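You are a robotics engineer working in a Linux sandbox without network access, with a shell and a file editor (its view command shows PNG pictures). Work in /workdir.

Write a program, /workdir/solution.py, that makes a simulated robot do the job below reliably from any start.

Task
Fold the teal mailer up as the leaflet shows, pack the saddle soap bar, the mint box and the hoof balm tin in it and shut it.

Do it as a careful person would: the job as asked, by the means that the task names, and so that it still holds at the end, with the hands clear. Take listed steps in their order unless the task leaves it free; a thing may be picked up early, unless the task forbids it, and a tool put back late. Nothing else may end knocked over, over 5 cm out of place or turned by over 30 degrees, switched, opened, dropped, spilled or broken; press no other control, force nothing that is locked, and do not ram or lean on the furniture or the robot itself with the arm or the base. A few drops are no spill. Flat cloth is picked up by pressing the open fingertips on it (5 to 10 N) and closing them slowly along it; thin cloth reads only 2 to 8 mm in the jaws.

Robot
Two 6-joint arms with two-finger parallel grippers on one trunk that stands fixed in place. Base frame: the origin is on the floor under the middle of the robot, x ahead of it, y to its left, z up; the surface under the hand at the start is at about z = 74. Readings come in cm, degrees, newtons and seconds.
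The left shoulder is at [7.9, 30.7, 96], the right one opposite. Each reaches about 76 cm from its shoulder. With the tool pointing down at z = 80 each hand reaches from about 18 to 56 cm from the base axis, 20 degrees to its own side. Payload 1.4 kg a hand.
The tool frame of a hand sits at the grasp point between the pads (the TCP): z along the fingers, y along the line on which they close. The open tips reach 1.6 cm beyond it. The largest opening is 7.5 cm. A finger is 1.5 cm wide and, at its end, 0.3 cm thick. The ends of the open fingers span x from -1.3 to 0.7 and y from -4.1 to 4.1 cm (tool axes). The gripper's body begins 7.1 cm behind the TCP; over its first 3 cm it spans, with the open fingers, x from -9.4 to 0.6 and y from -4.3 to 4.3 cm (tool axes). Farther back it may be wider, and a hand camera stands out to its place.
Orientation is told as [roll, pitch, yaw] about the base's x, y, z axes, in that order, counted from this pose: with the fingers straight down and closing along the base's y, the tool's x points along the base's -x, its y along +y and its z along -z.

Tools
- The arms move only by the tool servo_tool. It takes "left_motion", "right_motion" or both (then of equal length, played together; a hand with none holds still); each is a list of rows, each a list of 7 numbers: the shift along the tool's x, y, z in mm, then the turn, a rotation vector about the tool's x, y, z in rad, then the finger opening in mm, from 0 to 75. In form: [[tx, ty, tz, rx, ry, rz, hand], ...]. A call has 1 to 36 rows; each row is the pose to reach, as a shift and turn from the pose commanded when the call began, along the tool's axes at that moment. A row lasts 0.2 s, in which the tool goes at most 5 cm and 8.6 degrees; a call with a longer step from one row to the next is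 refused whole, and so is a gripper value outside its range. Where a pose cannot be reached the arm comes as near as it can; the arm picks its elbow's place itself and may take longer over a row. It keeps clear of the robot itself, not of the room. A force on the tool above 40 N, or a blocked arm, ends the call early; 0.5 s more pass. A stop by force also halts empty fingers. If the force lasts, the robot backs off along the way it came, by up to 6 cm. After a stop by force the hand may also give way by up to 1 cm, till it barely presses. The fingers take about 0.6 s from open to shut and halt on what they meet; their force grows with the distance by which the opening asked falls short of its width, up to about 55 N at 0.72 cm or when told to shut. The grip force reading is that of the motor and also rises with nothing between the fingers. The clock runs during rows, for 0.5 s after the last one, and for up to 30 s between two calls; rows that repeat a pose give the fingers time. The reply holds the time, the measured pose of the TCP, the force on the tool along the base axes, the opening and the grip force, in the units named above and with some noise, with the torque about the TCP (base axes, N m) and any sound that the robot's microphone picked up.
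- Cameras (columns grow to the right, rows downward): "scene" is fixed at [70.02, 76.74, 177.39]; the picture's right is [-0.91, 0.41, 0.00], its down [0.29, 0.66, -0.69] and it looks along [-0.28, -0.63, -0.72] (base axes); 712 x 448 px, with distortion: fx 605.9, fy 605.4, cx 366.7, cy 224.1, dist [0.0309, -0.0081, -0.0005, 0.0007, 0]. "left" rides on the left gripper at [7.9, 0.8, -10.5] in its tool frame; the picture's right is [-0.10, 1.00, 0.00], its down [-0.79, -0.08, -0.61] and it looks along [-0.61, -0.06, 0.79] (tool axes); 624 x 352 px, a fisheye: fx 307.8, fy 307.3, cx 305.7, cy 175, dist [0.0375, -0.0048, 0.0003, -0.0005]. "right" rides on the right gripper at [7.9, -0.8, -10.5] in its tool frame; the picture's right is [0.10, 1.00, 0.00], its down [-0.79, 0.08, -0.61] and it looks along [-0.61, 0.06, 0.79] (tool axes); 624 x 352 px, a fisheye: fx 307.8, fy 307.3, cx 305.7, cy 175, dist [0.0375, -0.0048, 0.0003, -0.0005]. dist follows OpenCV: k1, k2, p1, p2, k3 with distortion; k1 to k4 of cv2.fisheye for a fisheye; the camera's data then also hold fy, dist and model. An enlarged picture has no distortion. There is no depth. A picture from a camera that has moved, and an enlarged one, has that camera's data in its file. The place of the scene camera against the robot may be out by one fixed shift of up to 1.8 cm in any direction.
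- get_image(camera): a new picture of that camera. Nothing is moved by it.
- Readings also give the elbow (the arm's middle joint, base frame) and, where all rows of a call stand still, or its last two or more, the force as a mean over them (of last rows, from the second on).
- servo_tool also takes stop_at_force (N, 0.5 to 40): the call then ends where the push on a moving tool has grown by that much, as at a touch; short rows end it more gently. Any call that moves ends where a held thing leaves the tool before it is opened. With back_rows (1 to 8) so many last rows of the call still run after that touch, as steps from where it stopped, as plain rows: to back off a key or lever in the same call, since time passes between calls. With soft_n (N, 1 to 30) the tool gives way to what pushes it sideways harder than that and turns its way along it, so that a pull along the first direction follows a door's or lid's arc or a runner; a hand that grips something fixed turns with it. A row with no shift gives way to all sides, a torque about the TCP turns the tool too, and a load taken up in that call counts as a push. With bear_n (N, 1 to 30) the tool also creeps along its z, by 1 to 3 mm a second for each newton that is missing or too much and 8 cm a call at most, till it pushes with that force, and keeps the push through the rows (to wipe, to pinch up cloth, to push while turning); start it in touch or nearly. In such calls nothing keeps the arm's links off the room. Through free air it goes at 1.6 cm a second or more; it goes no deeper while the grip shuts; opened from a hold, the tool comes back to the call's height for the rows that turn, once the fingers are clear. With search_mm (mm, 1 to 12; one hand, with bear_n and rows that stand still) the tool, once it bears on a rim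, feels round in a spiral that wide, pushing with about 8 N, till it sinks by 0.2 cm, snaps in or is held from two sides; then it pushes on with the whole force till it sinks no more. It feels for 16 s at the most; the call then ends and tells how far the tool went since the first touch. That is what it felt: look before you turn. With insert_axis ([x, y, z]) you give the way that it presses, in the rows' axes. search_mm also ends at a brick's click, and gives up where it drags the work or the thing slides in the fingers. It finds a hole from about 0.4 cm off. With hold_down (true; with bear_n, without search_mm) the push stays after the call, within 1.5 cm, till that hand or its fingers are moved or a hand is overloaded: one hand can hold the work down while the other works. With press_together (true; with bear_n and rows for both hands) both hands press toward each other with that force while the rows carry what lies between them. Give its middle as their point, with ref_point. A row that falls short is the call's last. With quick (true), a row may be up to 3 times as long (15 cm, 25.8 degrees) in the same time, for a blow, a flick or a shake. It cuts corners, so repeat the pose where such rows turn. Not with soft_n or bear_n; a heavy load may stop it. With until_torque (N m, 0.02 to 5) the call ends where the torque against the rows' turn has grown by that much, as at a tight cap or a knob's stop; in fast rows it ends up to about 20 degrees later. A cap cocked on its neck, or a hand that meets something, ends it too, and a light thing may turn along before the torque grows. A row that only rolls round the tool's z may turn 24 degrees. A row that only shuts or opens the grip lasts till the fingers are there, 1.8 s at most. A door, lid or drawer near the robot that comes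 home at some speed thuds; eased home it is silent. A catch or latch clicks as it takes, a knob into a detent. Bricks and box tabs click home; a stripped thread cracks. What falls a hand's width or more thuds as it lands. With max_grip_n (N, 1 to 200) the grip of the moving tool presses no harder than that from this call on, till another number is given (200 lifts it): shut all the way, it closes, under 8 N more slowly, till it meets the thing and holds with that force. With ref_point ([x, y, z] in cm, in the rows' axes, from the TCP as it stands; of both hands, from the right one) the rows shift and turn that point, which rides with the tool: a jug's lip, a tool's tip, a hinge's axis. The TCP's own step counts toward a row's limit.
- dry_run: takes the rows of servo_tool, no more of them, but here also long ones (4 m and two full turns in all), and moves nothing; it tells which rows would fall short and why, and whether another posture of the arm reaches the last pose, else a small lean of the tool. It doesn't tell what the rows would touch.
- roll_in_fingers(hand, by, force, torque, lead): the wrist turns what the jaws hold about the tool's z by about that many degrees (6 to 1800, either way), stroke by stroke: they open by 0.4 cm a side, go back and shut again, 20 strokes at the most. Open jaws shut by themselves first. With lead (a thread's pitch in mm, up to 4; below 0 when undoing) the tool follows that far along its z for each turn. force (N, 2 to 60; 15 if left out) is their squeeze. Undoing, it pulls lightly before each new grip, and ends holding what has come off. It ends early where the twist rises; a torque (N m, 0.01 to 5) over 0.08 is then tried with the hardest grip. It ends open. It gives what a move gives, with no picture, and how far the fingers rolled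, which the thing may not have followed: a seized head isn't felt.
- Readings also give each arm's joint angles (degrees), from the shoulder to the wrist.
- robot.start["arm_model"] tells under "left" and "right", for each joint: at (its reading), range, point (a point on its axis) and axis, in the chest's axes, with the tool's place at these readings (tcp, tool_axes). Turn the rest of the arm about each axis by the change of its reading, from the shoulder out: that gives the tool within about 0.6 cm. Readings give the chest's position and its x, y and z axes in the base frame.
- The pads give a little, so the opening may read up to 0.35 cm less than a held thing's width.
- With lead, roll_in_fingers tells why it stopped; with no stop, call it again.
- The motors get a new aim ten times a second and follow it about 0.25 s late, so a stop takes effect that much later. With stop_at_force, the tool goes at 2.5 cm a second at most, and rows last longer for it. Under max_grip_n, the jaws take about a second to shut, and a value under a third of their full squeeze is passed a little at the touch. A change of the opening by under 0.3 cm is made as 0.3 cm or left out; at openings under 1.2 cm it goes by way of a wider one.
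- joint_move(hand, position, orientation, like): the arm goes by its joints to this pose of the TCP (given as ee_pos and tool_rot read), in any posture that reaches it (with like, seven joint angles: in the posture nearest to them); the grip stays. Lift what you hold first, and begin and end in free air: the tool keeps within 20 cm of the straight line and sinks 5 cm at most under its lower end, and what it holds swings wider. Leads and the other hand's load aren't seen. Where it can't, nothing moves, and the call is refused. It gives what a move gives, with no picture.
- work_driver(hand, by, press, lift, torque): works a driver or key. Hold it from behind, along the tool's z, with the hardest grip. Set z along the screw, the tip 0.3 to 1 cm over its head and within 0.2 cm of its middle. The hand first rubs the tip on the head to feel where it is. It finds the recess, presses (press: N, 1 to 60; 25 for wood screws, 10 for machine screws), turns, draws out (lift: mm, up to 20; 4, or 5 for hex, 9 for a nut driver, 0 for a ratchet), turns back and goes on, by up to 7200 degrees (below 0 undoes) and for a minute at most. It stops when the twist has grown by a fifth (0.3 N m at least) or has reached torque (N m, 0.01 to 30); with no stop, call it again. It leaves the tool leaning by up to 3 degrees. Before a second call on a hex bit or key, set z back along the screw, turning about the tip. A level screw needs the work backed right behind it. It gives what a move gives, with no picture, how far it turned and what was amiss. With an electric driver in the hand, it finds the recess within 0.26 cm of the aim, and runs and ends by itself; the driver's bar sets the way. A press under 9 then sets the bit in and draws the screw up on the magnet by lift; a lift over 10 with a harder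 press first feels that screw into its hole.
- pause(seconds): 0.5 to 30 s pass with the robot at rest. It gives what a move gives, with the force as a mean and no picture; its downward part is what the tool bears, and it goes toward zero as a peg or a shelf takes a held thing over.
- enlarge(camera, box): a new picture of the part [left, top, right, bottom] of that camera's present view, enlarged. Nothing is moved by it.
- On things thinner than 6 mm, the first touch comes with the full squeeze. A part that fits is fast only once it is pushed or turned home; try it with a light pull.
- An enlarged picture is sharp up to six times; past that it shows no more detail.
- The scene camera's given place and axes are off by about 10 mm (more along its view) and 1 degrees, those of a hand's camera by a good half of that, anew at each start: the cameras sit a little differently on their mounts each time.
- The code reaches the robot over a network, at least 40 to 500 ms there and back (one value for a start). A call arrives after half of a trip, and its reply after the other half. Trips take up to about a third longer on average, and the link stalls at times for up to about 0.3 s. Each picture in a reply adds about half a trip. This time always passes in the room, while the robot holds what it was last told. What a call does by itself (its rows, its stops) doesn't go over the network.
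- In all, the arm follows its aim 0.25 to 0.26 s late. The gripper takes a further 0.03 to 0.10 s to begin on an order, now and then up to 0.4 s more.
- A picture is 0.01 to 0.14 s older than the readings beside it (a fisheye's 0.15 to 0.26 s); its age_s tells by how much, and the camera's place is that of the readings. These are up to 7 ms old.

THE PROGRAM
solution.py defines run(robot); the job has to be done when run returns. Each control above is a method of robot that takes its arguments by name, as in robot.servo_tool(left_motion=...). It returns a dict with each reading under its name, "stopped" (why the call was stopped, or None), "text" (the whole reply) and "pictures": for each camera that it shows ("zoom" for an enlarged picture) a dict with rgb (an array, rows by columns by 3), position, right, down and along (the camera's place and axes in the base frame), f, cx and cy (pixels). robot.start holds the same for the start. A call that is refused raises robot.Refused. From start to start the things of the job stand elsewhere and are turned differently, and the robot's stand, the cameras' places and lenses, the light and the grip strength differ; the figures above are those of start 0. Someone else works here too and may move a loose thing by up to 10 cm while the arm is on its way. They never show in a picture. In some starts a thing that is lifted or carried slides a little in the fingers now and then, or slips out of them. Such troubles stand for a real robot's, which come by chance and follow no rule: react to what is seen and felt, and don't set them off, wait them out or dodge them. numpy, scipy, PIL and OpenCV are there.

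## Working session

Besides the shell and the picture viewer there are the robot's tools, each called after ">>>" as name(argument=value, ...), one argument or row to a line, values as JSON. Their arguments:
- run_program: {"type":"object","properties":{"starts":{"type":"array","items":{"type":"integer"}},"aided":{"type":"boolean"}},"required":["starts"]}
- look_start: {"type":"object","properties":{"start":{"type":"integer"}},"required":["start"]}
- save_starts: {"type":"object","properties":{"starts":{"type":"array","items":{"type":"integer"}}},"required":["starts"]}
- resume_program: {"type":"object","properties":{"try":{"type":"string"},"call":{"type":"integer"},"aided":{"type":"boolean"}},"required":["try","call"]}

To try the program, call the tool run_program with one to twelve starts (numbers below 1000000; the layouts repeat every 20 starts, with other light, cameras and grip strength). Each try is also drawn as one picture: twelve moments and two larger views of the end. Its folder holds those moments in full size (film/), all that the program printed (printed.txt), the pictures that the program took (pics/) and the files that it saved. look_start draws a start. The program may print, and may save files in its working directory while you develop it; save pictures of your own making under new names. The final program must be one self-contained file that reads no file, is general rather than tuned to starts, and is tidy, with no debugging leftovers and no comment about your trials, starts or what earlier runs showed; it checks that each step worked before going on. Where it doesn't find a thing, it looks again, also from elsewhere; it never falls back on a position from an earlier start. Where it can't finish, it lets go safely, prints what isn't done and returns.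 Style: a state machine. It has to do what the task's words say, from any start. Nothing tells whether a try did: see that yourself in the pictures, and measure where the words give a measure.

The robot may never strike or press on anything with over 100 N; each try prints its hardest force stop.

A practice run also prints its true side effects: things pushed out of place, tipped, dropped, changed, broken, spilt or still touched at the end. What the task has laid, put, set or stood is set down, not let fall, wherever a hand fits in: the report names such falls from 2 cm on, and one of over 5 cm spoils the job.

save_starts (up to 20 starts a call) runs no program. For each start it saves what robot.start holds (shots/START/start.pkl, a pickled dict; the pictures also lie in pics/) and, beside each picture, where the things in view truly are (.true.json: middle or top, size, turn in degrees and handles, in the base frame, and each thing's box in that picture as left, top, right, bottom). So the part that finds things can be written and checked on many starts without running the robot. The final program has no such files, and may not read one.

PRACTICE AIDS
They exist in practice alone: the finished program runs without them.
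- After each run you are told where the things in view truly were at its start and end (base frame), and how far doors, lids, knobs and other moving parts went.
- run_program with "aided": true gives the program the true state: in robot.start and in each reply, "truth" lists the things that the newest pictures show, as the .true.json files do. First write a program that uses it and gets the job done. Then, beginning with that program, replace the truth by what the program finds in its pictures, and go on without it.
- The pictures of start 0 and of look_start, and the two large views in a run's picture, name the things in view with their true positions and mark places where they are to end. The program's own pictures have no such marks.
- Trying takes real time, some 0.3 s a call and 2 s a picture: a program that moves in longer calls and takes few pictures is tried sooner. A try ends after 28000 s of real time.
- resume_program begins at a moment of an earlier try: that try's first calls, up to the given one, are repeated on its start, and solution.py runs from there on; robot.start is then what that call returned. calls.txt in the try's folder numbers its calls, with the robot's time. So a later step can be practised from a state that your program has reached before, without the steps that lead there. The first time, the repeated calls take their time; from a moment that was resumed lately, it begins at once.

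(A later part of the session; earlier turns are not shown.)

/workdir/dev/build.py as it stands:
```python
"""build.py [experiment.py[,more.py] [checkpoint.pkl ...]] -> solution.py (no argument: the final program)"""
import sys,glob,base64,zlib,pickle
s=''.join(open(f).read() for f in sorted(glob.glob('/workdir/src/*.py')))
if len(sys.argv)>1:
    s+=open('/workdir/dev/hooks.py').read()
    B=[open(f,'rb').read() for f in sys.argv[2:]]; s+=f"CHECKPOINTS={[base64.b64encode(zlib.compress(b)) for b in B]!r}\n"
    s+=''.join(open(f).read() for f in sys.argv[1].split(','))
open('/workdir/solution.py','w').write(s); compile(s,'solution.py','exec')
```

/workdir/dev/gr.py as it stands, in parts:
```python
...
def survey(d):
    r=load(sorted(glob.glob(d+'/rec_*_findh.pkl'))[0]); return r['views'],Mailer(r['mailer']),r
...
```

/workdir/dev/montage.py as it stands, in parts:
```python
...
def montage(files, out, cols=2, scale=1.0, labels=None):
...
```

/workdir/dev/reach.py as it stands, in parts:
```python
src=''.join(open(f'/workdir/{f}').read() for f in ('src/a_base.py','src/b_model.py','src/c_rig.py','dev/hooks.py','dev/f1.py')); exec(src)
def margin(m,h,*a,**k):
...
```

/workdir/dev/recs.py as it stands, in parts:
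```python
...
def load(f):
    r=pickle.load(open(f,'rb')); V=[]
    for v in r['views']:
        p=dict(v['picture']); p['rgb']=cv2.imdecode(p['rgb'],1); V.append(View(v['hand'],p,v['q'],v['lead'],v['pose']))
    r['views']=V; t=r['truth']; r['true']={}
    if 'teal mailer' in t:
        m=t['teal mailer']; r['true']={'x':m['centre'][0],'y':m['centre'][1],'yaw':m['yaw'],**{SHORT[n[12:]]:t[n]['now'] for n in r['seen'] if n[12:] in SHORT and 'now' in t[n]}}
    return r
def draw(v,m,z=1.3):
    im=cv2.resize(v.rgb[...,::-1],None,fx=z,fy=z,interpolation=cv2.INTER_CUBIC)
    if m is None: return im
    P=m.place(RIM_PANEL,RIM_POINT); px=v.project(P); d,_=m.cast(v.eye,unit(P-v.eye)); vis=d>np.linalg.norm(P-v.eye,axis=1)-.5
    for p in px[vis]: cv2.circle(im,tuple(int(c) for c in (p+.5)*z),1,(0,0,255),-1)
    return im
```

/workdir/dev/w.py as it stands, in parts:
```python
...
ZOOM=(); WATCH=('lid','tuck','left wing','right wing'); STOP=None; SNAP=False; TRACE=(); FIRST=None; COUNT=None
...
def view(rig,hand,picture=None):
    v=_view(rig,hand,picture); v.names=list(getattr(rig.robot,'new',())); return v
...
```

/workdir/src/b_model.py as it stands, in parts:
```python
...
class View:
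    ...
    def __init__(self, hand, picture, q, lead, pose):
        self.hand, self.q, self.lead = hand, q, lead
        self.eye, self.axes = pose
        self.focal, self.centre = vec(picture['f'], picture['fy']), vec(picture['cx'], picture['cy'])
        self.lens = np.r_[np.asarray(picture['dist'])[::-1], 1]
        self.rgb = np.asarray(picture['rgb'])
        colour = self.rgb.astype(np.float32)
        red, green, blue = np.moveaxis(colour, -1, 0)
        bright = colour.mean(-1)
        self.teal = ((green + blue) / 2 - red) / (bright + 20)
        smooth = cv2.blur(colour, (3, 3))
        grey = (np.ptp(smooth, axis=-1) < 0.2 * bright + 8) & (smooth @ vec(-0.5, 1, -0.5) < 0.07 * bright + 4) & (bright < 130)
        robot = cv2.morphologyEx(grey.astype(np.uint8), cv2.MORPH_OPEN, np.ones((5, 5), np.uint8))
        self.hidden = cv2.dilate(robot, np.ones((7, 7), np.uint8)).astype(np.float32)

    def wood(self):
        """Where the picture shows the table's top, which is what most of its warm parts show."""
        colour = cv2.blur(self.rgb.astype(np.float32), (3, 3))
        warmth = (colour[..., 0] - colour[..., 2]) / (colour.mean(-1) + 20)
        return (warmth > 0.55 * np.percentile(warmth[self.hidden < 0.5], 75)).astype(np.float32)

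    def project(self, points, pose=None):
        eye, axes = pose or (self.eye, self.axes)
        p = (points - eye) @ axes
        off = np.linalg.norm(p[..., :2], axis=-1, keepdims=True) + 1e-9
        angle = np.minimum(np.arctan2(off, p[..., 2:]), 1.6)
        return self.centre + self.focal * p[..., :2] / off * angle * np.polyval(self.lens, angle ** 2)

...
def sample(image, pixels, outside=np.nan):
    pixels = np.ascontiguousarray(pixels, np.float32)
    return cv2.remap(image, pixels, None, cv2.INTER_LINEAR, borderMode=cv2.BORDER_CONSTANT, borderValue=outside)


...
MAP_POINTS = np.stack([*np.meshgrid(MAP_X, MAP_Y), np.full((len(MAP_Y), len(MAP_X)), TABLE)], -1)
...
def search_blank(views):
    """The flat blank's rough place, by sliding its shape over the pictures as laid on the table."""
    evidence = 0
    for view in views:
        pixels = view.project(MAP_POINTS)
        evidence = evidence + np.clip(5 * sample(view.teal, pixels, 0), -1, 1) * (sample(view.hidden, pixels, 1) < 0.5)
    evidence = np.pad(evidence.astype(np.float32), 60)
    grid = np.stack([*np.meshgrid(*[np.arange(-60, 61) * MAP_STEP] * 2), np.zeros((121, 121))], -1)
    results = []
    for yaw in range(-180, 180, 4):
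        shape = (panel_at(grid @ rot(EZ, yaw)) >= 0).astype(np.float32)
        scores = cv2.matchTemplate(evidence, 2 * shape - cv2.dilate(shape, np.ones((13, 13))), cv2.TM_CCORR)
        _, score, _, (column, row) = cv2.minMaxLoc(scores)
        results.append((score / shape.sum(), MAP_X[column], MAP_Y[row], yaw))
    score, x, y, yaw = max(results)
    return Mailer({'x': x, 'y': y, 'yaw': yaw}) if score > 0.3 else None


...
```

```bash
cd /workdir; export OMP_NUM_THREADS=1; python3 dev/sum.py 086; cat dev/recs.py; cat dev/hooks.py
```

```text
086_start0
 0 survey: cal7/10[ 0.19 -0.2 -2.71] s(64,7) m(43,11) b(25,-45) places M(38.5,0.0,-90)  M(38.5,4.0,-90)  right | 16 park bar: s(59,17) s(56,24) | 32 park box: m(43,11) [! 43 None ['heard: thud']] m- m- m- m- m- park mint box - the mint box is not in sight  | 61 shift: M(35.4,-1.7,-99) | 69 shift: M(37.8,-0.4,-94) | 76 calibrate: cal18/18[ 0.36 -1.44 -2.53] M(38.0,-1.1,-95) | 119 shift: M(38.4,-0.3,-92)
 126 crease: front20 back37 rw10 | 155 shift: M(38.7,3.1,-90) | 162 back_wall: [! 169 stopped in row 6 (left hand): the force on the tool passed its limit at 42 N (the readings are from afte] back_wall - stopped in row 6 (left hand): the force on the tool passed its limit at 42 N (the readings are from after the stop); the commanded pose is now the measured one lid-10 lbe-5 rbe-13 a0.13 ERR front+17 lfe+76 lo+51 rfe-15 rbe-14 rw-50 PERR[5.64, -8.04, 35.67] | 173 shift: M(30.6,3.3,-90) a0.19 ERR front+31 back+14 lfe-21 lbe+60 lo+13 rbe+123 rw+29 PERR[-2.01, -4.53, 31.68] | 180 shift: M(33.3,7.5,-125) a0.31 ERR front+45 lfe-31 lo+14 lt+97 rfe+37 rbe-31 rw-32 PERR[-0.88, -1.49, -0.15] | 187 shift: shift - the front wall is not in the fingers M(34.3,9.6,-125) a0.58 ERR front+54 lfe+9 rfe+8 PERR[0.16, 0.66, -0.19] | 195 shift: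 shift - the front wall is not in the fingers M(34.2,9.5,-125) | 203 shift: M(37.9,5.3,-102) | 210 shift: M(38.3,4.9,-97) | 217 shift: M(38.4,4.9,-97) | 224 shift: M(38.6,4.6,-95) Not done: shift and what follows it. end 231 t607
086_start1
 0 survey: cal7/10[-0.25 0.46 0.81] s(38,23) m(20,26) b(37,-32) places M(30.5,0.0,-90)  M(38.5,-2.0,-90)  right | 16 park bar: s(38,23) s(45,35) | 30 park tin: b(37,-32) b(41,-39) | 44 shift: M(29.1,-1.4,-93) | 51 calibrate: cal18/18[-0.54 0.42 0.4 ] M(29.0,-1.5,-94)
 94 crease: front20 back37 rw11 | 122 shift: M(35.7,-1.6,-93) | 129 shift: M(37.7,-1.7,-92) | 136 back_wall: back88 lid-39 lbe-41 rbe-41 | 153 front_wall: front88 back88 lfe-20 rfe-19
 165 ears left: front88 back81 lfe100 lbe97 rfe-20 rbe-38 | 185 ears right: front88 back68 lfe102 lbe97 rfe101 rbe92 | 205 side right: click M(40.6,-1.7,-94) front88 back89 | 233 side left: click M(41.3,-2.7,-95) front90 back90 | 258 shift: M(39.1,-2.1,-90)
 268 pack bar: s(44,35) s(-4.5,1.8) lid-51
 286 pack box: m(31,31) m(30,31) m(0.9,1.7) lid-52
 306 pack tin: b(41,-39) b(40,-39) b(4.4,-0.3) lid-50
 329 tuck: lid-5 tuck79 rw97 | 364 wing left: lid-16 tuck81 lw89 rw97 | 383 close: M(39.4,-2.7,-91) back92 lid87 tuck105 lw90 rw90 end 397 t1116
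086_start10
 0 survey: cal9/10[-0.31 -2.02 -3.3 ] s(51,28) m(61,24) b(59,-25) places M(38.5,0.0,-90)  M(38.5,0.0,-90)  right | 16 park tin: b(59,-25) b(56,-29) | 30 shift: M(38.5,0.2,-105) | 37 shift: M(38.4,0.3,-97) | 44 shift: M(38.4,0.3,-95) | 51 shift: M(38.4,0.3,-95) | 58 shift: M(38.4,0.3,-94) | 65 calibrate: cal18/18[-0.52 -2.14 -3.49] M(38.3,0.3,-95) | 108 shift: M(38.3,0.2,-94)
 115 crease: [! 122 stopped in row 6 (right hand): the arm was blocked (hand on something outside)] crease - stopped in row 6 (right hand): the arm was blocked (hand on something outside); the commanded pose is now the measured one 
 126 crease: [! 133 stopped in row 6 (right hand): the arm was blocked (hand on something outside)] crease - stopped in row 6 (right hand): the arm was blocked (hand on something outside); the commanded pose is now the measured one 
 137 crease: [! 144 stopped in row 6 (right hand): the arm was blocked (hand on something outside)] crease - stopped in row 6 (right hand): the arm was blocked (hand on something outside); the commanded pose is now the measured one 
 148 crease: [! 155 stopped in row 6 (right hand): the arm was blocked (hand on something outside)] crease - stopped in row 6 (right hand): the arm was blocked (hand on something outside); the commanded pose is now the measured one  Not done: crease and what follows it. end 159 t373
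086_start14
 0 survey: cal9/10[ 0.71 -0.24 -0.3 ] s(41,39) m(57,42) b(22,-25) places M(34.5,2.0,-90)  M(38.5,0.0,-90)  right | 16 shift: M(33.9,3.8,-87) | 24 calibrate: cal18/18[ 0.41 -0.42 -0.88] M(33.7,3.6,-87)
 67 crease: front19 back36 rw12 | 96 shift: M(37.8,1.0,-88) | 103 back_wall: back85 lid-35 lbe-33 rbe-33 | 120 front_wall: front88 back86 lfe-18 rfe-18
 132 ears left: front87 back78 lfe97 lbe21 rfe-18 rbe-29 | 152 ears left: front88 back77 lfe96 lbe20 rfe-18 rbe-29 | 167 ears left: front87 back77 lfe95 lbe95 rfe-19 rbe-26 | 182 ears right: front88 back66 lfe97 lbe95 rfe104 rbe87 | 202 shift: M(38.8,-0.3,-90) | 212 side right: M(39.3,0.4,-90) front89 back87 ro91 rt91 | 241 lock right: click  | 251 side left: M(39.7,-0.0,-89) front89 back90 lo92 ro91 rt91 ERR lt+20 li-19 | 277 lock left: ERR li-13 | 287 side left: M(38.5,-5.3,-91) front88 back90 lo19 li87 ro91 rt91 ERR lt-33 li+31 | 313 shift: M(38.8,-0.1,-91) ERR lt-31 li+29 | 323 side left: M(37.7,1.1,-90) front90 back91 lo10 lt23 li83 ro91 rt91 a0.68 ERR lt-18 li+16 | 349 side left: M(37.3,1.5,-89) front90 back91 lo20 li103 ro91 rt91 ERR lt-38 li+36 Not done: side left and what follows it. end 374 t996
086_start17
 0 survey: cal9/10[-0.1  0.52 1.03] s(66,25) m(42,35) b(41,-29) places M(38.5,0.0,-90)  M(38.5,0.0,-90)  right | 16 park box: m(42,35) m(43,37) | 30 park tin: b(42,-30) b(45,-37) | 44 shift: M(39.5,1.0,-93) | 51 calibrate: cal18/18[-0.63 0.41 1.36] M(39.1,1.0,-93)
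 94 crease: front20 back37 rw11 | 123 back_wall: back88 lid-38 lbe-42 rbe-43 | 140 shift: M(39.2,0.4,-93) | 147 front_wall: front87 back88 lfe-18 rfe-18
 159 ears left: front88 back81 lfe98 lbe97 rfe-19 rbe-40 | 179 ears right: front88 back68 lfe99 lbe96 rfe102 rbe86 | 199 shift: M(39.4,-0.0,-90) | 209 side right: click M(40.2,0.4,-89) front89 back89 | 238 side left: click M(40.9,-0.1,-89) front89 back90 | 263 shift: M(38.9,-0.2,-91)
 273 pack bar: s(59,34) s(58,33) s(-3.7,2.3 f0.48) lid-45
 293 pack box: m(42,37) m(1.2,1.7) lid-51
 311 pack tin: b(44,-37) b(4.5,-0.3) lid-50
 334 tuck: lid-8 tuck98 lw99 rw6 | 371 wing right: lid-17 tuck97 lw100 rw82 | 389 close: M(41.3,-0.9,-90) back93 lid44 tuck102 lw97 rw87 | 405 close: M(42.5,-0.7,-90) back93 lid69 tuck113 lw85 rw90 ERR lw-13 | 420 press: back93 lid68 tuck114 lw81 rw100 ERR lw-17 rw+11 | 430 press: back93 lid69 tuck109 lw90 rw90 ERR lw-8 | 440 press: back93 lid71 tuck111 lw90 rw90 ERR lw-8 | 450 press: back93 lid69 tuck112 lw90 rw90 ERR lw-8 Not done: press and what follows it. end 460 t1236
086_start5
 0 survey: cal8/10[ 0.01 -0.08 -0.84] s(26,41) m(47,44) b(38,-13) places M(35.5,0.0,-90)  M(38.5,0.0,-90)  right | 16 park tin: b(38,-13) b(39,-12) b(50,-29) | 30 shift: M(33.7,3.5,-102) | 37 shift: M(35.2,1.4,-95) | 44 shift: M(35.5,0.9,-94) | 51 calibrate: cal17/18[-0.19 -0.06 -0.71] M(35.4,1.0,-94)
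 94 crease: front20 back37 rw12 | 123 shift: M(38.0,0.3,-91) | 130 back_wall: back87 lid-38 lbe-38 rbe-39 | 147 front_wall: [! 151 stopped in row 18 (right hand): the force on the tool passed its limit at 40 N (the readings are from af] front_wall - stopped in row 18 (right hand): the force on the tool passed its limit at 40 N (the readings are from after the stop); the commanded pose is now the measured one front20 back87 lfe4 rfe3 | 155 front_wall: front81 back87
 167 ears left: front81 back80 lfe102 lbe6 rbe-37 | 187 ears left: front82 back79 lfe102 lbe96 rbe-37 | 202 ears right: front82 back66 lfe99 lbe96 rfe102 rbe92 ERR rfe+9 | 222 side right: M(38.5,0.6,-89) front82 back88 ro92 rt91 ERR rt+15 ri-13 | 251 lock right: ERR rt+16 ri-54 | 262 side right: click M(38.6,0.6,-87) front90 back90 ro92 | 287 lock right:  | 297 side left: click M(39.2,0.2,-86) front89 back90 ro92
 323 pack bar: s(25,42 f0.36) s(25,42) s(-4.6,0.8) lid-52
 341 pack box: m(46,44) m(0.8,1.4) lid-51
 359 pack tin: b(50,-30) b(4.7,-0.3) lid-50
 382 tuck: lid-5 tuck83 lw92 rw6 | 418 wing right: lid-21 tuck84 lw92 rw45 | 436 wing right: lid-24 tuck85 lw92 rw86 | 453 close: M(39.8,-0.7,-87) back92 lid91 tuck90 lw90 rw90 end 467 t1202
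exec(open('/workdir/dev/lab.py').read())
import pickle,sys,os,time
sys.path.insert(0,'/workdir/dev'); from montage import montage
SHORT={'front wall':'front','back wall':'back','lid':'lid','tuck flap':'tuck'}
for _h in HANDS: SHORT.update({f'{_h} front ear':f'{_h} front ear',f'{_h} back ear':f'{_h} back ear',f'{_h} lid wing':f'{_h} wing',f'{_h} outer wall':f'{_h} outer',f'{_h} wall top':f'{_h} top',f'{_h} inner wall':f'{_h} inner'})
def abbr(n): return ''.join(w[0] for w in n.split()) if ' ' in n else n
def brief(m): return f"M({m['x']:.1f},{m['y']:.1f},{m['yaw']:.0f}) "+' '.join(f"{abbr(k)}={m[k]:.0f}" for k in NAMES[1:] if abs(m[k])>2.5)
def load(f):
    r=pickle.load(open(f,'rb')); V=[]
    for v in r['views']:
        p=dict(v['picture']); p['rgb']=cv2.imdecode(p['rgb'],1); V.append(View(v['hand'],p,v['q'],v['lead'],v['pose']))
    r['views']=V; t=r['truth']; r['true']={}
    if 'teal mailer' in t:
        m=t['teal mailer']; r['true']={'x':m['centre'][0],'y':m['centre'][1],'yaw':m['yaw'],**{SHORT[n[12:]]:t[n]['now'] for n in r['seen'] if n[12:] in SHORT and 'now' in t[n]}}
    return r
def draw(v,m,z=1.3):
    im=cv2.resize(v.rgb[...,::-1],None,fx=z,fy=z,interpolation=cv2.INTER_CUBIC)
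    if m is None: return im
    P=m.place(RIM_PANEL,RIM_POINT); px=v.project(P); d,_=m.cast(v.eye,unit(P-v.eye)); vis=d>np.linalg.norm(P-v.eye,axis=1)-.5
    for p in px[vis]: cv2.circle(im,tuple(int(c) for c in (p+.5)*z),1,(0,0,255),-1)
    return im


# ================================================================ development hooks
import sys, pickle, base64, time, traceback, zlib
np.set_printoptions(precision=2, suppress=True, linewidth=170)
SHORT={'front wall':'front','back wall':'back','lid':'lid','tuck flap':'tuck'}
for _h in HANDS:
    SHORT.update({f'{_h} front ear':f'{_h} front ear',f'{_h} back ear':f'{_h} back ear',f'{_h} lid wing':f'{_h} wing',f'{_h} outer wall':f'{_h} outer',f'{_h} wall top':f'{_h} top',f'{_h} inner wall':f'{_h} inner'})
def abbr(n): return ''.join(w[0] for w in n.split()) if ' ' in n else n
class Spy:
    """Counts calls and keeps the newest truth."""
    def __init__(s,robot,n=0):
        s.robot=robot; s.n=n; s.start=robot.start; s.Refused=robot.Refused; s.truth={}; s.take(robot.start); s.time=robot.start.get('time',0); s.scene=robot.start['pictures'].get('scene')
    def take(s,r):
        s.new={t['name']:t for t in r.get('truth',[]) or []}; s.truth.update(s.new); s.time=r.get('time',getattr(s,'__dict__').get('time',0))
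    def __getattr__(s,name):
        def call(**kw):
            r=getattr(s.robot,name)(**kw); s.n+=1
            if r.get('pictures'): s.take(r)
            s.time=r.get('time',s.time)
            extra=[l for l in r['text'].splitlines() if any(w in l.lower() for w in ('sound','click','heard','thud','short','could not','left the'))]
            if r.get('stopped') or extra: print('   !',s.n,r.get('stopped'),[e[:200] for e in extra])
            return r
        return call
    def mailer(s):
        m=s.truth['teal mailer']; v={'x':m['centre'][0],'y':m['centre'][1],'yaw':m['yaw']}
        v.update({SHORT[n[12:]]:t['now'] for n,t in s.truth.items() if n[12:] in SHORT and 'now' in t})
        return Mailer(v)
    def snap(s,tag='',at=(0,3,4),half=17):
        c=s.scene; d=s.mailer().world(at)-c['position']; z=d@c['along']; u=c['cx']+c['f']*(d@c['right'])/z; v=c['cy']+c['f']*(d@c['down'])/z; r=half*c['f']/z
        s.enlarge(camera='scene',box=[int(b) for b in (max(0,u-r*1.5),max(0,v-r),min(712,u+r*1.5),min(448,v+r))])
        m=s.mailer(); seen={SHORT.get(n[12:]) for n in s.new}
        print(f"#{s.n} t{s.time:.0f} {tag} M({m['x']},{m['y']},{m['yaw']:.0f}) tilt{s.truth['teal mailer'].get('tilt')}",' '.join(f"{abbr(k)}{'=' if k in seen else '~'}{m[k]:.0f}" for k in NAMES[1:] if abs(m[k])>0.6),'?',','.join(abbr(k) for k in ('front','back','lid','tuck') if k not in seen))
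        return m
def save(name,rig,**more):
    spy=rig.robot; rig.robot=None; reply=rig.reply; rig.reply={k:v for k,v in reply.items() if k!='pictures'}
    scene={k:v for k,v in spy.scene.items() if k!='rgb'}
    open(f'ck_{name}.pkl','wb').write(pickle.dumps(dict(n=spy.n,hands={h:a.__dict__|{'pose':tuple(a.pose),'aim':tuple(a.aim)[:2]} for h,a in rig.hands.items()},reply=rig.reply,sounds=rig.sounds,scene=scene,truth=spy.truth,more=more)))
    rig.robot=spy; rig.reply=reply; print('saved',name,'call',spy.n)
def restore(robot):
    d=pickle.loads(zlib.decompress(base64.b64decode(CHECKPOINT))); rig=Rig.__new__(Rig); rig.robot=Spy(robot,d['n']); rig.robot.scene=d['scene']; rig.robot.truth=d['truth']
    rig.reply=d['reply']; rig.sounds=d['sounds']; rig.hands={}
    for h,a in d['hands'].items():
        rig.hands[h]=Hand.__new__(Hand); rig.hands[h].__dict__.update(a); rig.hands[h].pose=Pose(*a['pose']); rig.hands[h].aim=Pose(*a['aim'],a['pose'][2]); rig.adrift=False
    return rig,d['more']
def report(rig,m,hand,tag=''):
    p=rig.at(hand); w=rig.hands[hand].pose
    print(f"  {tag} {hand[0]} tip={m.local(p.tip)} e={(p.tip-w.tip)@m.R} dR={(logrot(p.R@w.R.T)@m.R).round(0)} g={p.gap}")
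def keep_view(rig,hand,tag):
    v=rig.view(hand); m=rig.robot.mailer()
    pickle.dump(dict(hand=hand,picture=dict(rgb=v.rgb,f=v.focal[0],fy=v.focal[1],cx=v.centre[0],cy=v.centre[1],dist=v.lens[:-1][::-1]),q=v.q,lead=v.lead,pose=(v.eye,v.axes),truth=m.values),open(f'view_{rig.robot.n:03d}_{tag}.pkl','wb'))
    return v
def logged(body):
    def run(robot):
        out=sys.stdout; sys.stdout=open('log.txt','w',buffering=1)
        try: body(robot)
        except Exception: print(traceback.format_exc()[-900:])
        finally: sys.stdout=out
    return run
```

```bash
cd /workdir; export OMP_NUM_THREADS=1; cat > /tmp/g1.py <<'E'
exec(open('/workdir/dev/gr.py').read().split("if __name__")[0])
V,m,r=survey('/workdir/runs/086_start0')
I=[]
for v in V:
    im=v.rgb[...,::-1].copy(); I.append(im)
montage(I,'/workdir/view/a.png',3,.8,[v.hand for v in V])
for d in sorted(glob.glob('/workdir/runs/08[36]*')):
    V,m,r=survey(d); out=[]
    for v in V:
        c=cv2.blur(v.rgb.astype(np.float32),(3,3)); w=(c[...,0]-c[...,2])/(c.mean(-1)+20)
        out.append(np.percentile(w[v.hidden<.5],75))
    print(d[14:],np.round(out,2))
E
python3 /tmp/g1.py
```

```text
083_start2 [0.59 0.54 0.61 0.52 0.61 0.57 0.39 0.57 0.46 0.56]
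083_start7 [0.55 0.48 0.57 0.47 0.57 0.52 0.54 0.47 0.58 0.51]
086_start0 [0.57 0.57 0.19 0.53 0.59 0.58 0.6  0.54 0.59 0.51]
086_start1 [0.52 0.57 0.55 0.51 0.54 0.58 0.53 0.57 0.56 0.59]
086_start10 [0.66 0.58 0.68 0.57 0.69 0.59 0.5  0.58 0.65 0.61]
086_start14 [0.53 0.57 0.53 0.54 0.56 0.58 0.41 0.58 0.43 0.57]
086_start17 [0.45 0.5  0.49 0.52 0.49 0.52 0.37 0.51 0.48 0.52]
086_start5 [0.58 0.55 0.59 0.5  0.59 0.56 0.39 0.56 0.49 0.56]
```

View /workdir/view/a.png

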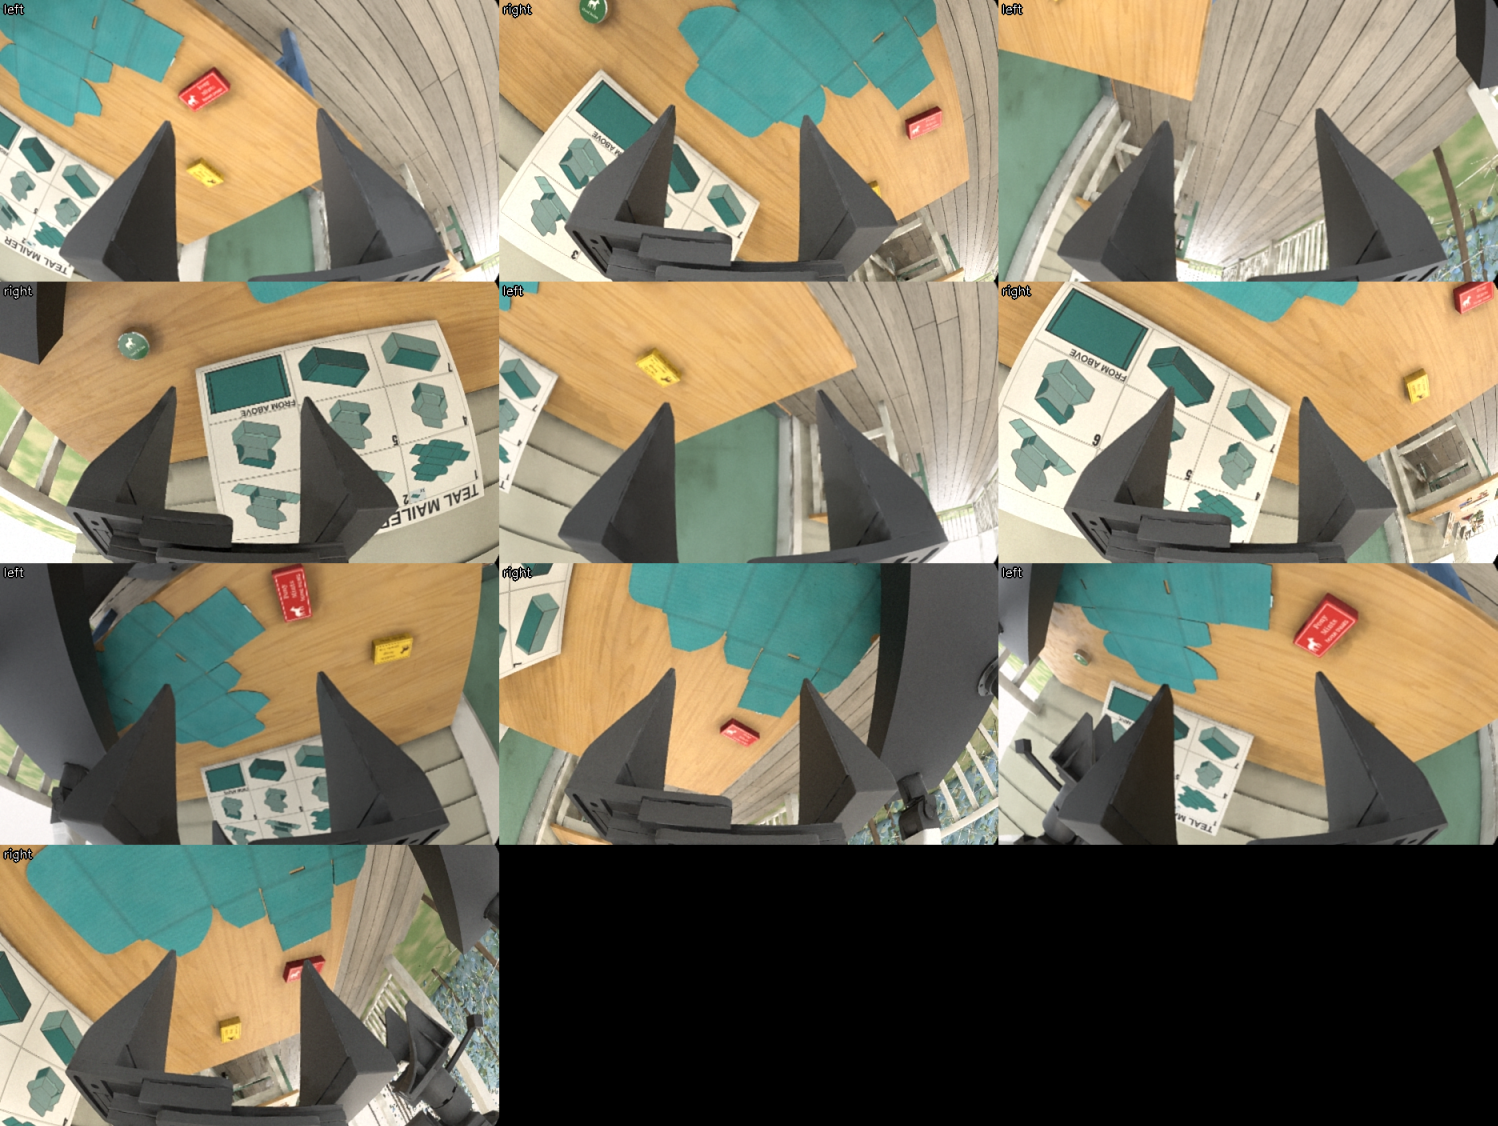

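```bash
cd /workdir; export OMP_NUM_THREADS=1; python3 - <<'E'
import re
p='src/b_model.py'; s=open(p).read()
a=s.index("    def wood(self):"); b=s.index("    def project(self")
s=s[:a]+s[b:]
s=s.replace("""        self.hidden = cv2.dilate(robot, np.ones((7, 7), np.uint8)).astype(np.float32)
""","""        self.hidden = cv2.dilate(robot, np.ones((7, 7), np.uint8)).astype(np.float32)
        self.warmth = (smooth[..., 0] - smooth[..., 2]) / (smooth.mean(-1) + 20)
""")
s=s.replace("""        for view in views:
            top |= sample(view.wood(), view.project(MAP_POINTS), 0) > 0.5
""","""        for view in views:
            wood = np.median([np.percentile(other.warmth[other.hidden < 0.5], 75) for other in views if other.hand == view.hand])
            top |= sample(view.warmth, view.project(MAP_POINTS), 0) > 0.58 * wood
""")
open(p,'w').write(s)
E
cat dev/lab.py | head -40; python3 dev/gr.py 086_start0 086_start10 086_start1 086_start5
```

```text
import glob,numpy as np
from scipy.spatial import cKDTree
exec(''.join(open(f).read() for f in sorted(glob.glob('/workdir/src/*.py')))); np.set_printoptions(precision=2,suppress=True,linewidth=200)
MV=Moves(None,None)
def M(x=38,y=0,yaw=-90,**k): return Mailer({'x':x,'y':y,'yaw':yaw,**{a.replace('_',' '):b for a,b in k.items()}})
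def margin(pose,m,hand='right',full=False):
    p=MV.placed(hand,pose,m); r=inverse(SIDE[hand],p.tip-p.R@TIP,p.R); return r if full else r[1]
exec(open('/workdir/dev/body.py').read())
_g=np.stack([*np.meshgrid(np.arange(-23,23,.3),np.arange(-12,28,.3))],-1).reshape(-1,2); _n=panel_at(_g); _g,_n=np.c_[_g[_n>=0],np.full((_n>=0).sum(),CARD/2)],_n[_n>=0]
def card_tree(m,skip=()):
    k=~np.isin(_n,[NAMES.index(a) for a in skip]); return cKDTree(m.place(_n[k],_g[k])),_n[k]
def room(c):
    k=c[:,4]<6; e=c[k]
    return (np.minimum(np.linalg.norm(np.maximum(np.abs(e[:,:3]-vec(0,0,80))-vec(17.3,43,5),0),axis=1),np.hypot(np.maximum(np.hypot(e[:,0]-6,np.abs(e[:,1])-30)-6.5,0),np.maximum(e[:,2]-98,0)))-e[:,3]*np.where(e[:,4]==4,1.28,1)).min()
def body(pose,m,hand='right',fine=True):
    p=MV.placed(hand,pose,m); q,mg=inverse(SIDE[hand],p.tip-p.R@TIP,p.R); return cloud(SIDE[hand],q,pose.gap,fine),mg
def clearance(pose,m,tree,hand='right',tip=False):
    c,_=body(pose,m,hand); H=c if tip else c[c[:,4]>0]
    d,j=tree[0].query(H[:,:3]); d=d-H[:,3]-CARD/2; i=d.argmin(); z=(H[:,2]-H[:,3]-TABLE).min()
    return (round(d[i],2),PART[int(H[i,4])],NAMES[tree[1][j[i]]]) if d[i]<z else (round(z,2),'','table')
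def apart(a,b):
    d,j=cKDTree(b[b[:,3]==0,:3]).query(a[:,:3]); r=(d-a[:,3]).min(); bb=b[b[:,3]>0]
    return min(r,(np.linalg.norm(a[:,None,:3]-bb[None,:,:3],axis=-1)-a[:,None,3]-bb[None,:,3]).min())
086_start0 M(38.5,0.0,-90)  M(38.5,4.0,-90)  right
086_start10 M(38.5,0.0,-90)  M(38.5,0.0,-90)  right
086_start1 M(30.5,0.0,-90)  M(38.5,-2.0,-90)  right
086_start10 M(38.5,0.0,-90)  M(38.5,0.0,-90)  right
086_start14 M(33.5,0.0,-90)  M(38.5,0.0,-90)  right
086_start17 M(38.5,0.0,-90)  M(38.5,0.0,-90)  right
086_start5 M(35.5,0.0,-90)  M(38.5,0.0,-90)  right
```

View /workdir/view/a.png

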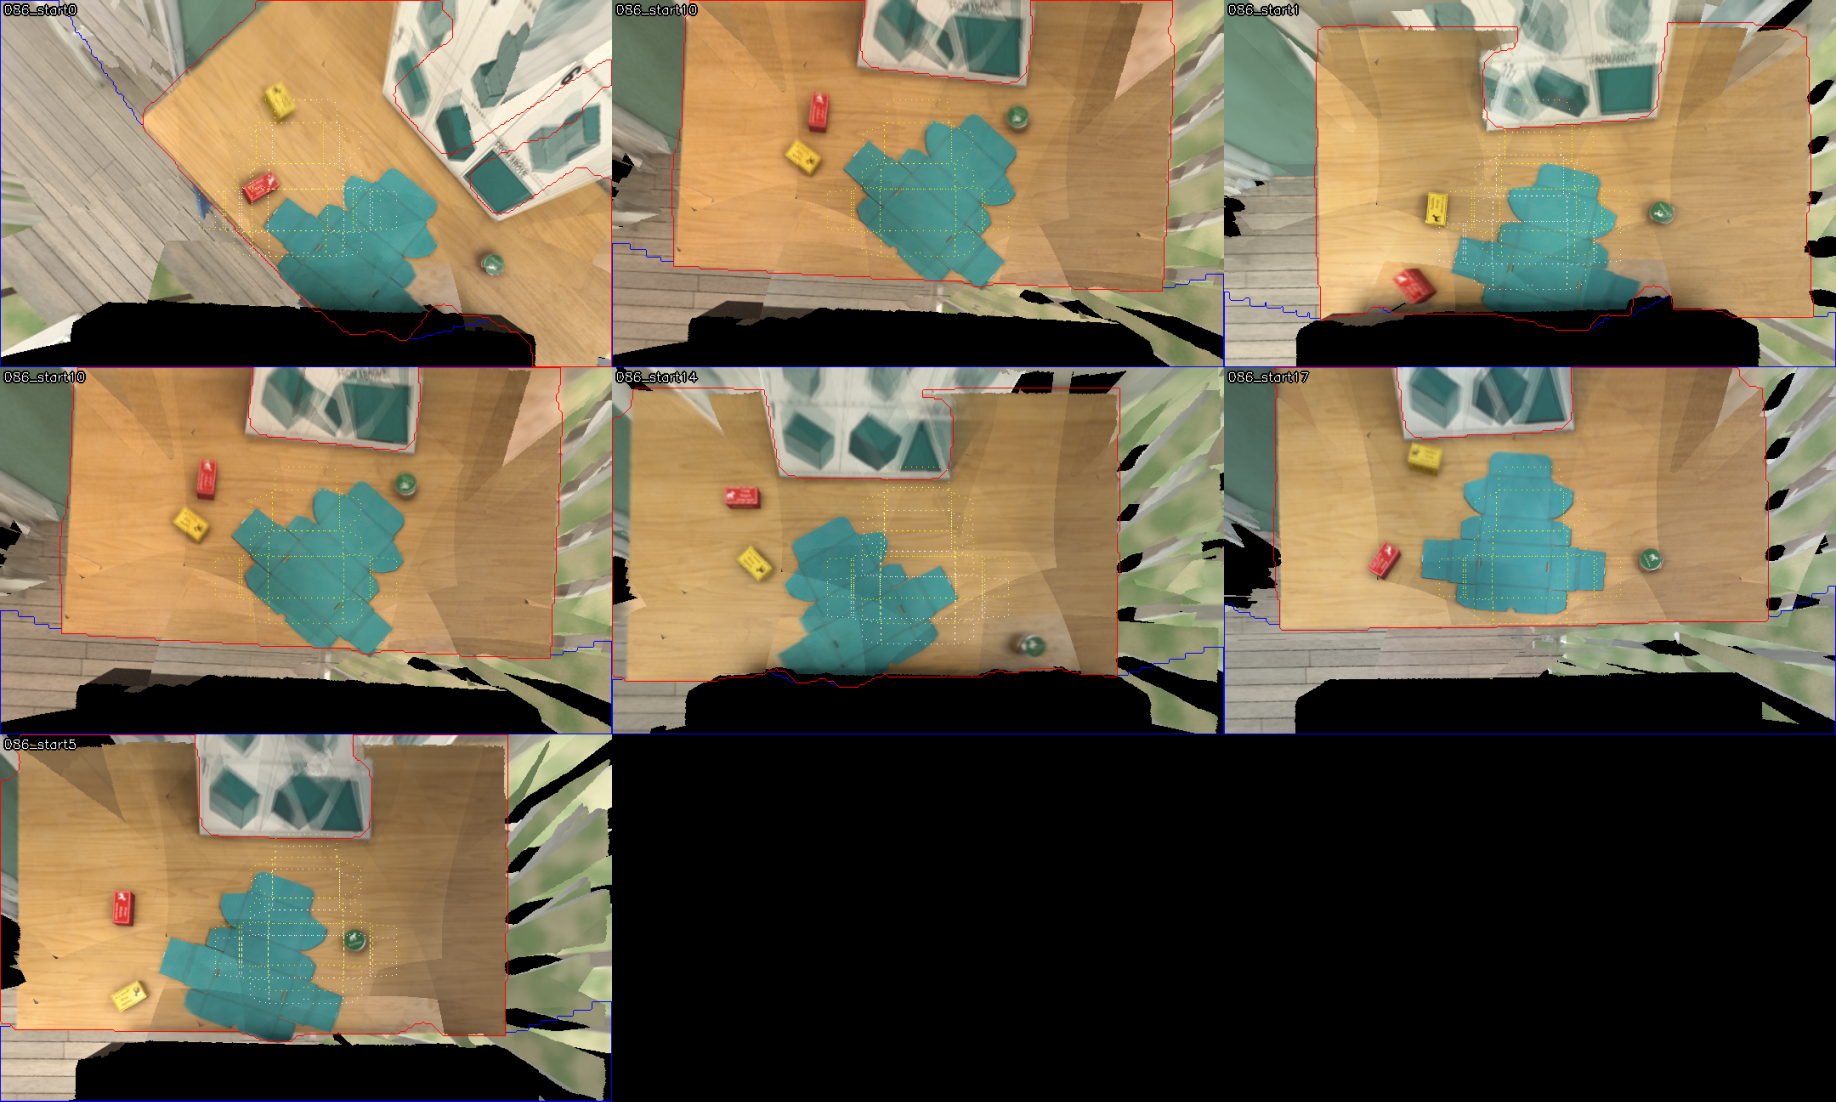

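```bash
cd /workdir; export OMP_NUM_THREADS=1; cat dev/lay.py | head -30; python3 dev/lay.py 2>&1 | tail -24; sed -n 160,175p runs/086_start0/calls.txt | cut -c1-250; ls runs/086_start0 runs/086_start0/film
```

```text
import json,glob,numpy as np
for s in range(20):
    T={}
    for f in glob.glob(f'shots/{s}/pics/*.true.json'):
        d=json.load(open(f))
        for t in (d if isinstance(d,list) else d.get('things',d)):
            T[t['name']]=t
    m=T['teal mailer']; c=np.array(m['centre'][:2]); y=np.radians(m['yaw']); R=np.array([[np.cos(y),-np.sin(y)],[np.sin(y),np.cos(y)]])
    o=f"{s:2d} M({c[0]:.0f},{c[1]:.0f},{m['yaw']:.0f})"
    for n in ('saddle soap bar','mint box','hoof balm tin','mailer leaflet'):
        t=T.get(n)
        if t:
            p=np.array(t['centre'][:2]); l=(p-c)@R
            o+=f" {n.split()[-2]}({p[0]:.0f},{p[1]:.0f},{t['yaw']:.0f})[{l[0]:.0f},{l[1]:.0f}]"
    print(o)
print(T['mailer leaflet']); print(T['teal mailer']); print(T['hoof balm tin']); print(list(T))
 1 M(22,-4,-105) soap(38,22,-6)[-30,9] mint(20,26,-141)[-29,-9] balm(37,-33,38)[23,22]
 2 M(34,9,-88) soap(41,51,147)[-42,8] mint(49,35,125)[-25,16] balm(43,-19,-44)[28,8]
 3 M(25,0,-106) soap(55,32,-75)[-38,20] mint(48,20,176)[-25,17] balm(27,-42,-137)[40,13]
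 4 M(28,2,-127) soap(53,23,-68)[-32,7] mint(24,25,-44)[-16,-17] balm(42,-36,-6)[22,34]
 5 M(28,13,-108) soap(25,42,120)[-27,-12] mint(46,44,177)[-35,7] balm(39,-13,-73)[22,18]
 6 M(37,12,-78) soap(51,35,-104)[-20,18] mint(45,51,-71)[-37,15] balm(58,-6,-14)[22,17]
 7 M(38,-1,-90) soap(65,21,-48)[-22,26] mint(52,30,78)[-31,14] balm(36,-52,162)[51,-2]
 8 M(35,-7,-123) soap(54,21,-51)[-34,1] mint(30,14,143)[-15,-16] balm(47,-35,-69)[17,25]
 9 M(39,-3,-107) soap(60,23,-99)[-31,13] mint(34,27,114)[-27,-13] balm(33,-38,-66)[36,5]
10 M(37,0,-128) soap(49,30,56)[-31,-9] mint(60,27,177)[-35,1] balm(61,-22,68)[3,32]
11 M(31,6,-56) soap(34,31,131)[-19,16] mint(54,30,165)[-7,33] balm(42,-28,-82)[34,-11]
12 M(38,-13,-62) soap(57,19,-99)[-19,31] mint(30,22,-146)[-35,9] balm(38,-44,70)[28,-15]
13 M(46,-6,-85) soap(61,27,45)[-32,18] mint(44,30,-121)[-36,1] balm(54,-38,53)[33,5]
14 M(26,12,-61) soap(40,39,44)[-17,26] mint(56,42,-89)[-12,42] balm(21,-25,-38)[30,-21]
15 M(41,-5,-107) soap(51,28,-77)[-35,0] mint(31,32,-25)[-32,-20] balm(60,-30,177)[18,25]
16 M(30,11,-124) soap(51,24,101)[-23,10] mint(42,37,-127)[-28,-4] balm(41,-32,4)[29,34]
17 M(41,3,-95) soap(66,25,-105)[-23,23] mint(42,35,145)[-31,-2] balm(41,-30,-155)[33,3]
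18 M(34,-5,-107) soap(42,40,-2)[-46,-5] mint(48,28,167)[-36,4] balm(43,-28,173)[20,15]
19 M(31,-5,-55) soap(45,19,72)[-12,25] mint(59,33,110)[-15,45] balm(45,-37,26)[34,-7]
Traceback (most recent call last):
  File "/workdir/dev/lay.py", line 16, in <module>
    print(T['mailer leaflet']); print(T['teal mailer']); print(T['hoof balm tin']); print(list(T))
          ~^^^^^^^^^^^^^^^^^^
KeyError: 'mailer leaflet'
160 396.6 s servo_tool
161 396.9 s get_image
162 397.3 s get_image
163 405.1 s servo_tool
164 407.3 s servo_tool
165 411.1 s servo_tool
166 414.3 s servo_tool
167 416.5 s servo_tool
168 419.5 s servo_tool
169 421.4 s servo_tool
170 424.6 s servo_tool
171 429.1 s servo_tool
172 429.5 s get_image
173 429.9 s get_image
174 440.7 s servo_tool
175 442.9 s servo_tool
runs/086_start0:
calls.txt
ck_016.pkl
ck_032.pkl
ck_061.pkl
ck_069.pkl
ck_076.pkl
ck_119.pkl
ck_126.pkl
ck_155.pkl
ck_162.pkl
ck_173.pkl
ck_180.pkl
ck_187.pkl
ck_195.pkl
ck_203.pkl
ck_210.pkl
ck_217.pkl
ck_224.pkl
ck_231.pkl
film
film.png
log.txt
pics
printed.txt
rec_015_cal.pkl
rec_016_findh.pkl
rec_016_findm.pkl
rec_016_finds.pkl
rec_021_finds.pkl
rec_023_finds.pkl
rec_031_finds.pkl
rec_035_findm.pkl
rec_037_findm.pkl
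rec_045_findm.pkl
rec_048_findm.pkl
rec_051_findm.pkl
rec_054_findm.pkl
rec_057_findm.pkl
rec_061_look.pkl
rec_069_look.pkl
rec_076_look.pkl
rec_115_cal.pkl
rec_119_look.pkl
rec_126_look.pkl
rec_155_look.pkl
rec_162_look.pkl
rec_173_look.pkl
rec_180_look.pkl
rec_187_look.pkl
rec_195_look.pkl
rec_203_look.pkl
rec_210_look.pkl
rec_217_look.pkl
rec_224_look.pkl
rec_231_look.pkl
solution.py

runs/086_start0/film:
00_0s.png
01_25s.png
02_55s.png
03_85s.png
04_113s.png
05_149s.png
06_194s.png
07_243s.png
08_305s.png
09_407s.png
10_512s.png
11_608s.png
```

```bash
cd /workdir; export OMP_NUM_THREADS=1; cat dev/lk.py; cat > /tmp/g2.py <<'E'
exec(open('/workdir/dev/recs.py').read())
I=[cv2.imread('/workdir/runs/086_start0/film/09_407s.png'),cv2.imread('/workdir/runs/086_start0/film/10_512s.png')]
for n in (162,173):
    r=load(f'/workdir/runs/086_start0/rec_{n}_look.pkl'); print(r['true'])
    I+=[draw(v,None,1.15) for v in r['views']]
I=[cv2.resize(i,(716,420)) for i in I]
montage(I,'/workdir/view/a.png',2,1,['407','512','162','162','173','173'])
E
python3 /tmp/g2.py
```

```text
exec(open('/workdir/dev/recs.py').read())
I=[];L=[]
for a in sys.argv[1:]:
    for f in sorted(glob.glob(f'/workdir/runs/{a}*.pkl')):
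        r=load(f); print(f[-30:],{abbr(k):v for k,v in r['true'].items()}); I+=[draw(v,None,1.25) for v in r['views']]; L+=[f[-22:-4]]*len(r['views'])
montage(I,'/workdir/view/a.png',2,1,L)
{'x': 38.2, 'y': 4.6, 'yaw': -87.0, 'left outer': -0.0, 'right front ear': 0.0, 'front': 20.4, 'right outer': -0.0, 'right inner': 0.0, 'right top': 0.2, 'right back ear': 0.0, 'left top': 0.4, 'left back ear': 1.4, 'left front ear': 0.7, 'left inner': 0.2}
{'x': 32.6, 'y': 5.3, 'yaw': -120.0, 'right wing': 9.6, 'left outer': 0.1, 'right front ear': 0.0, 'front': 20.7, 'right outer': 0.0, 'right inner': -0.0, 'right top': 0.1, 'right back ear': 1.3, 'left top': 0.4, 'left front ear': 0.7, 'left inner': 0.2}
```

View /workdir/view/a.png

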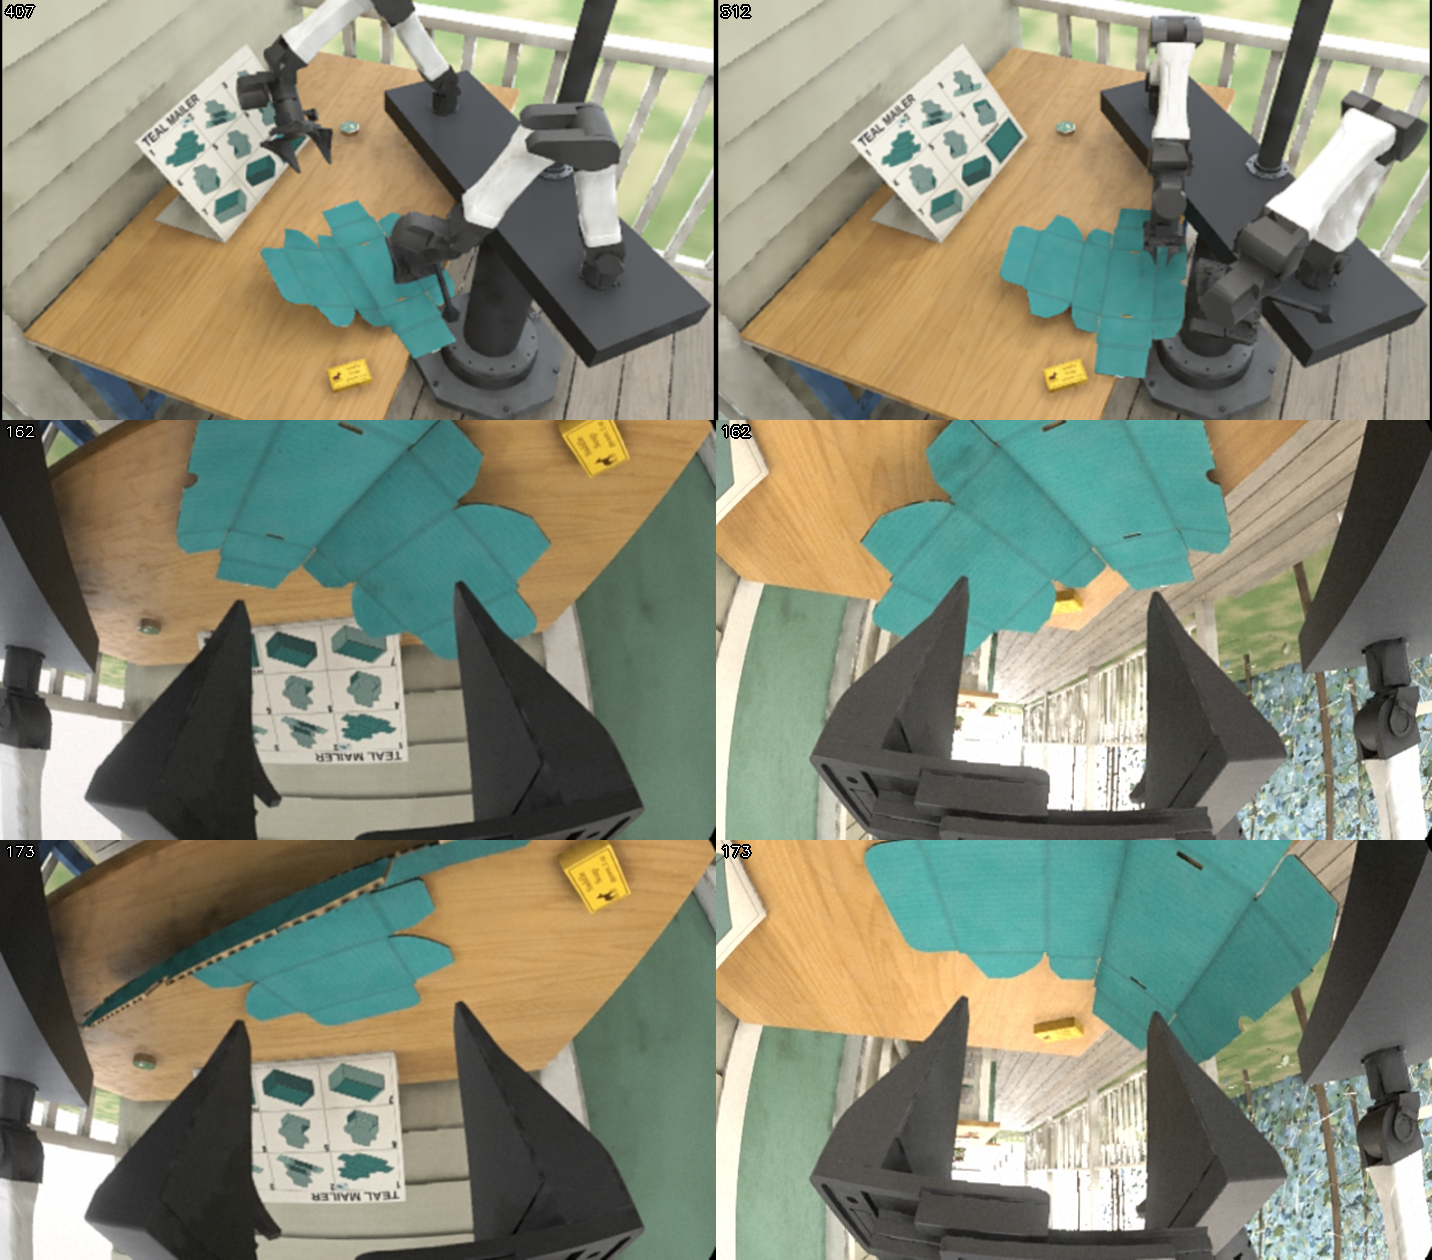

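```bash
cd /workdir; cat > dev/o.py <<'E'
TRACE=('crease',); SNAP='z'; ZOOM=((12,14,3),20); WATCH=('right wing','lid','back','front'); COUNT=1
E
python3 dev/build.py dev/w.py,dev/o.py runs/086_start10/ck_115.pkl; sed -n 112,126p runs/086_start10/calls.txt; grep -n "stopped in row 6" runs/086_start10/log.txt | head -1 | cut -c1-600
```

```text
112 243.2 s servo_tool
113 246.4 s servo_tool
114 246.5 s get_image
115 246.7 s get_image
116 255.1 s servo_tool
117 257.9 s servo_tool
118 261.1 s servo_tool
119 262.9 s servo_tool
120 265.5 s servo_tool
121 267.9 s servo_tool
122 270.2 s servo_tool
123 273.0 s servo_tool
124 277.9 s servo_tool
125 277.9 s get_image
126 278.1 s get_image
27:   ! 122 stopped in row 6 (right hand): the arm was blocked (hand on something outside); the commanded pose is now the measured one []
```

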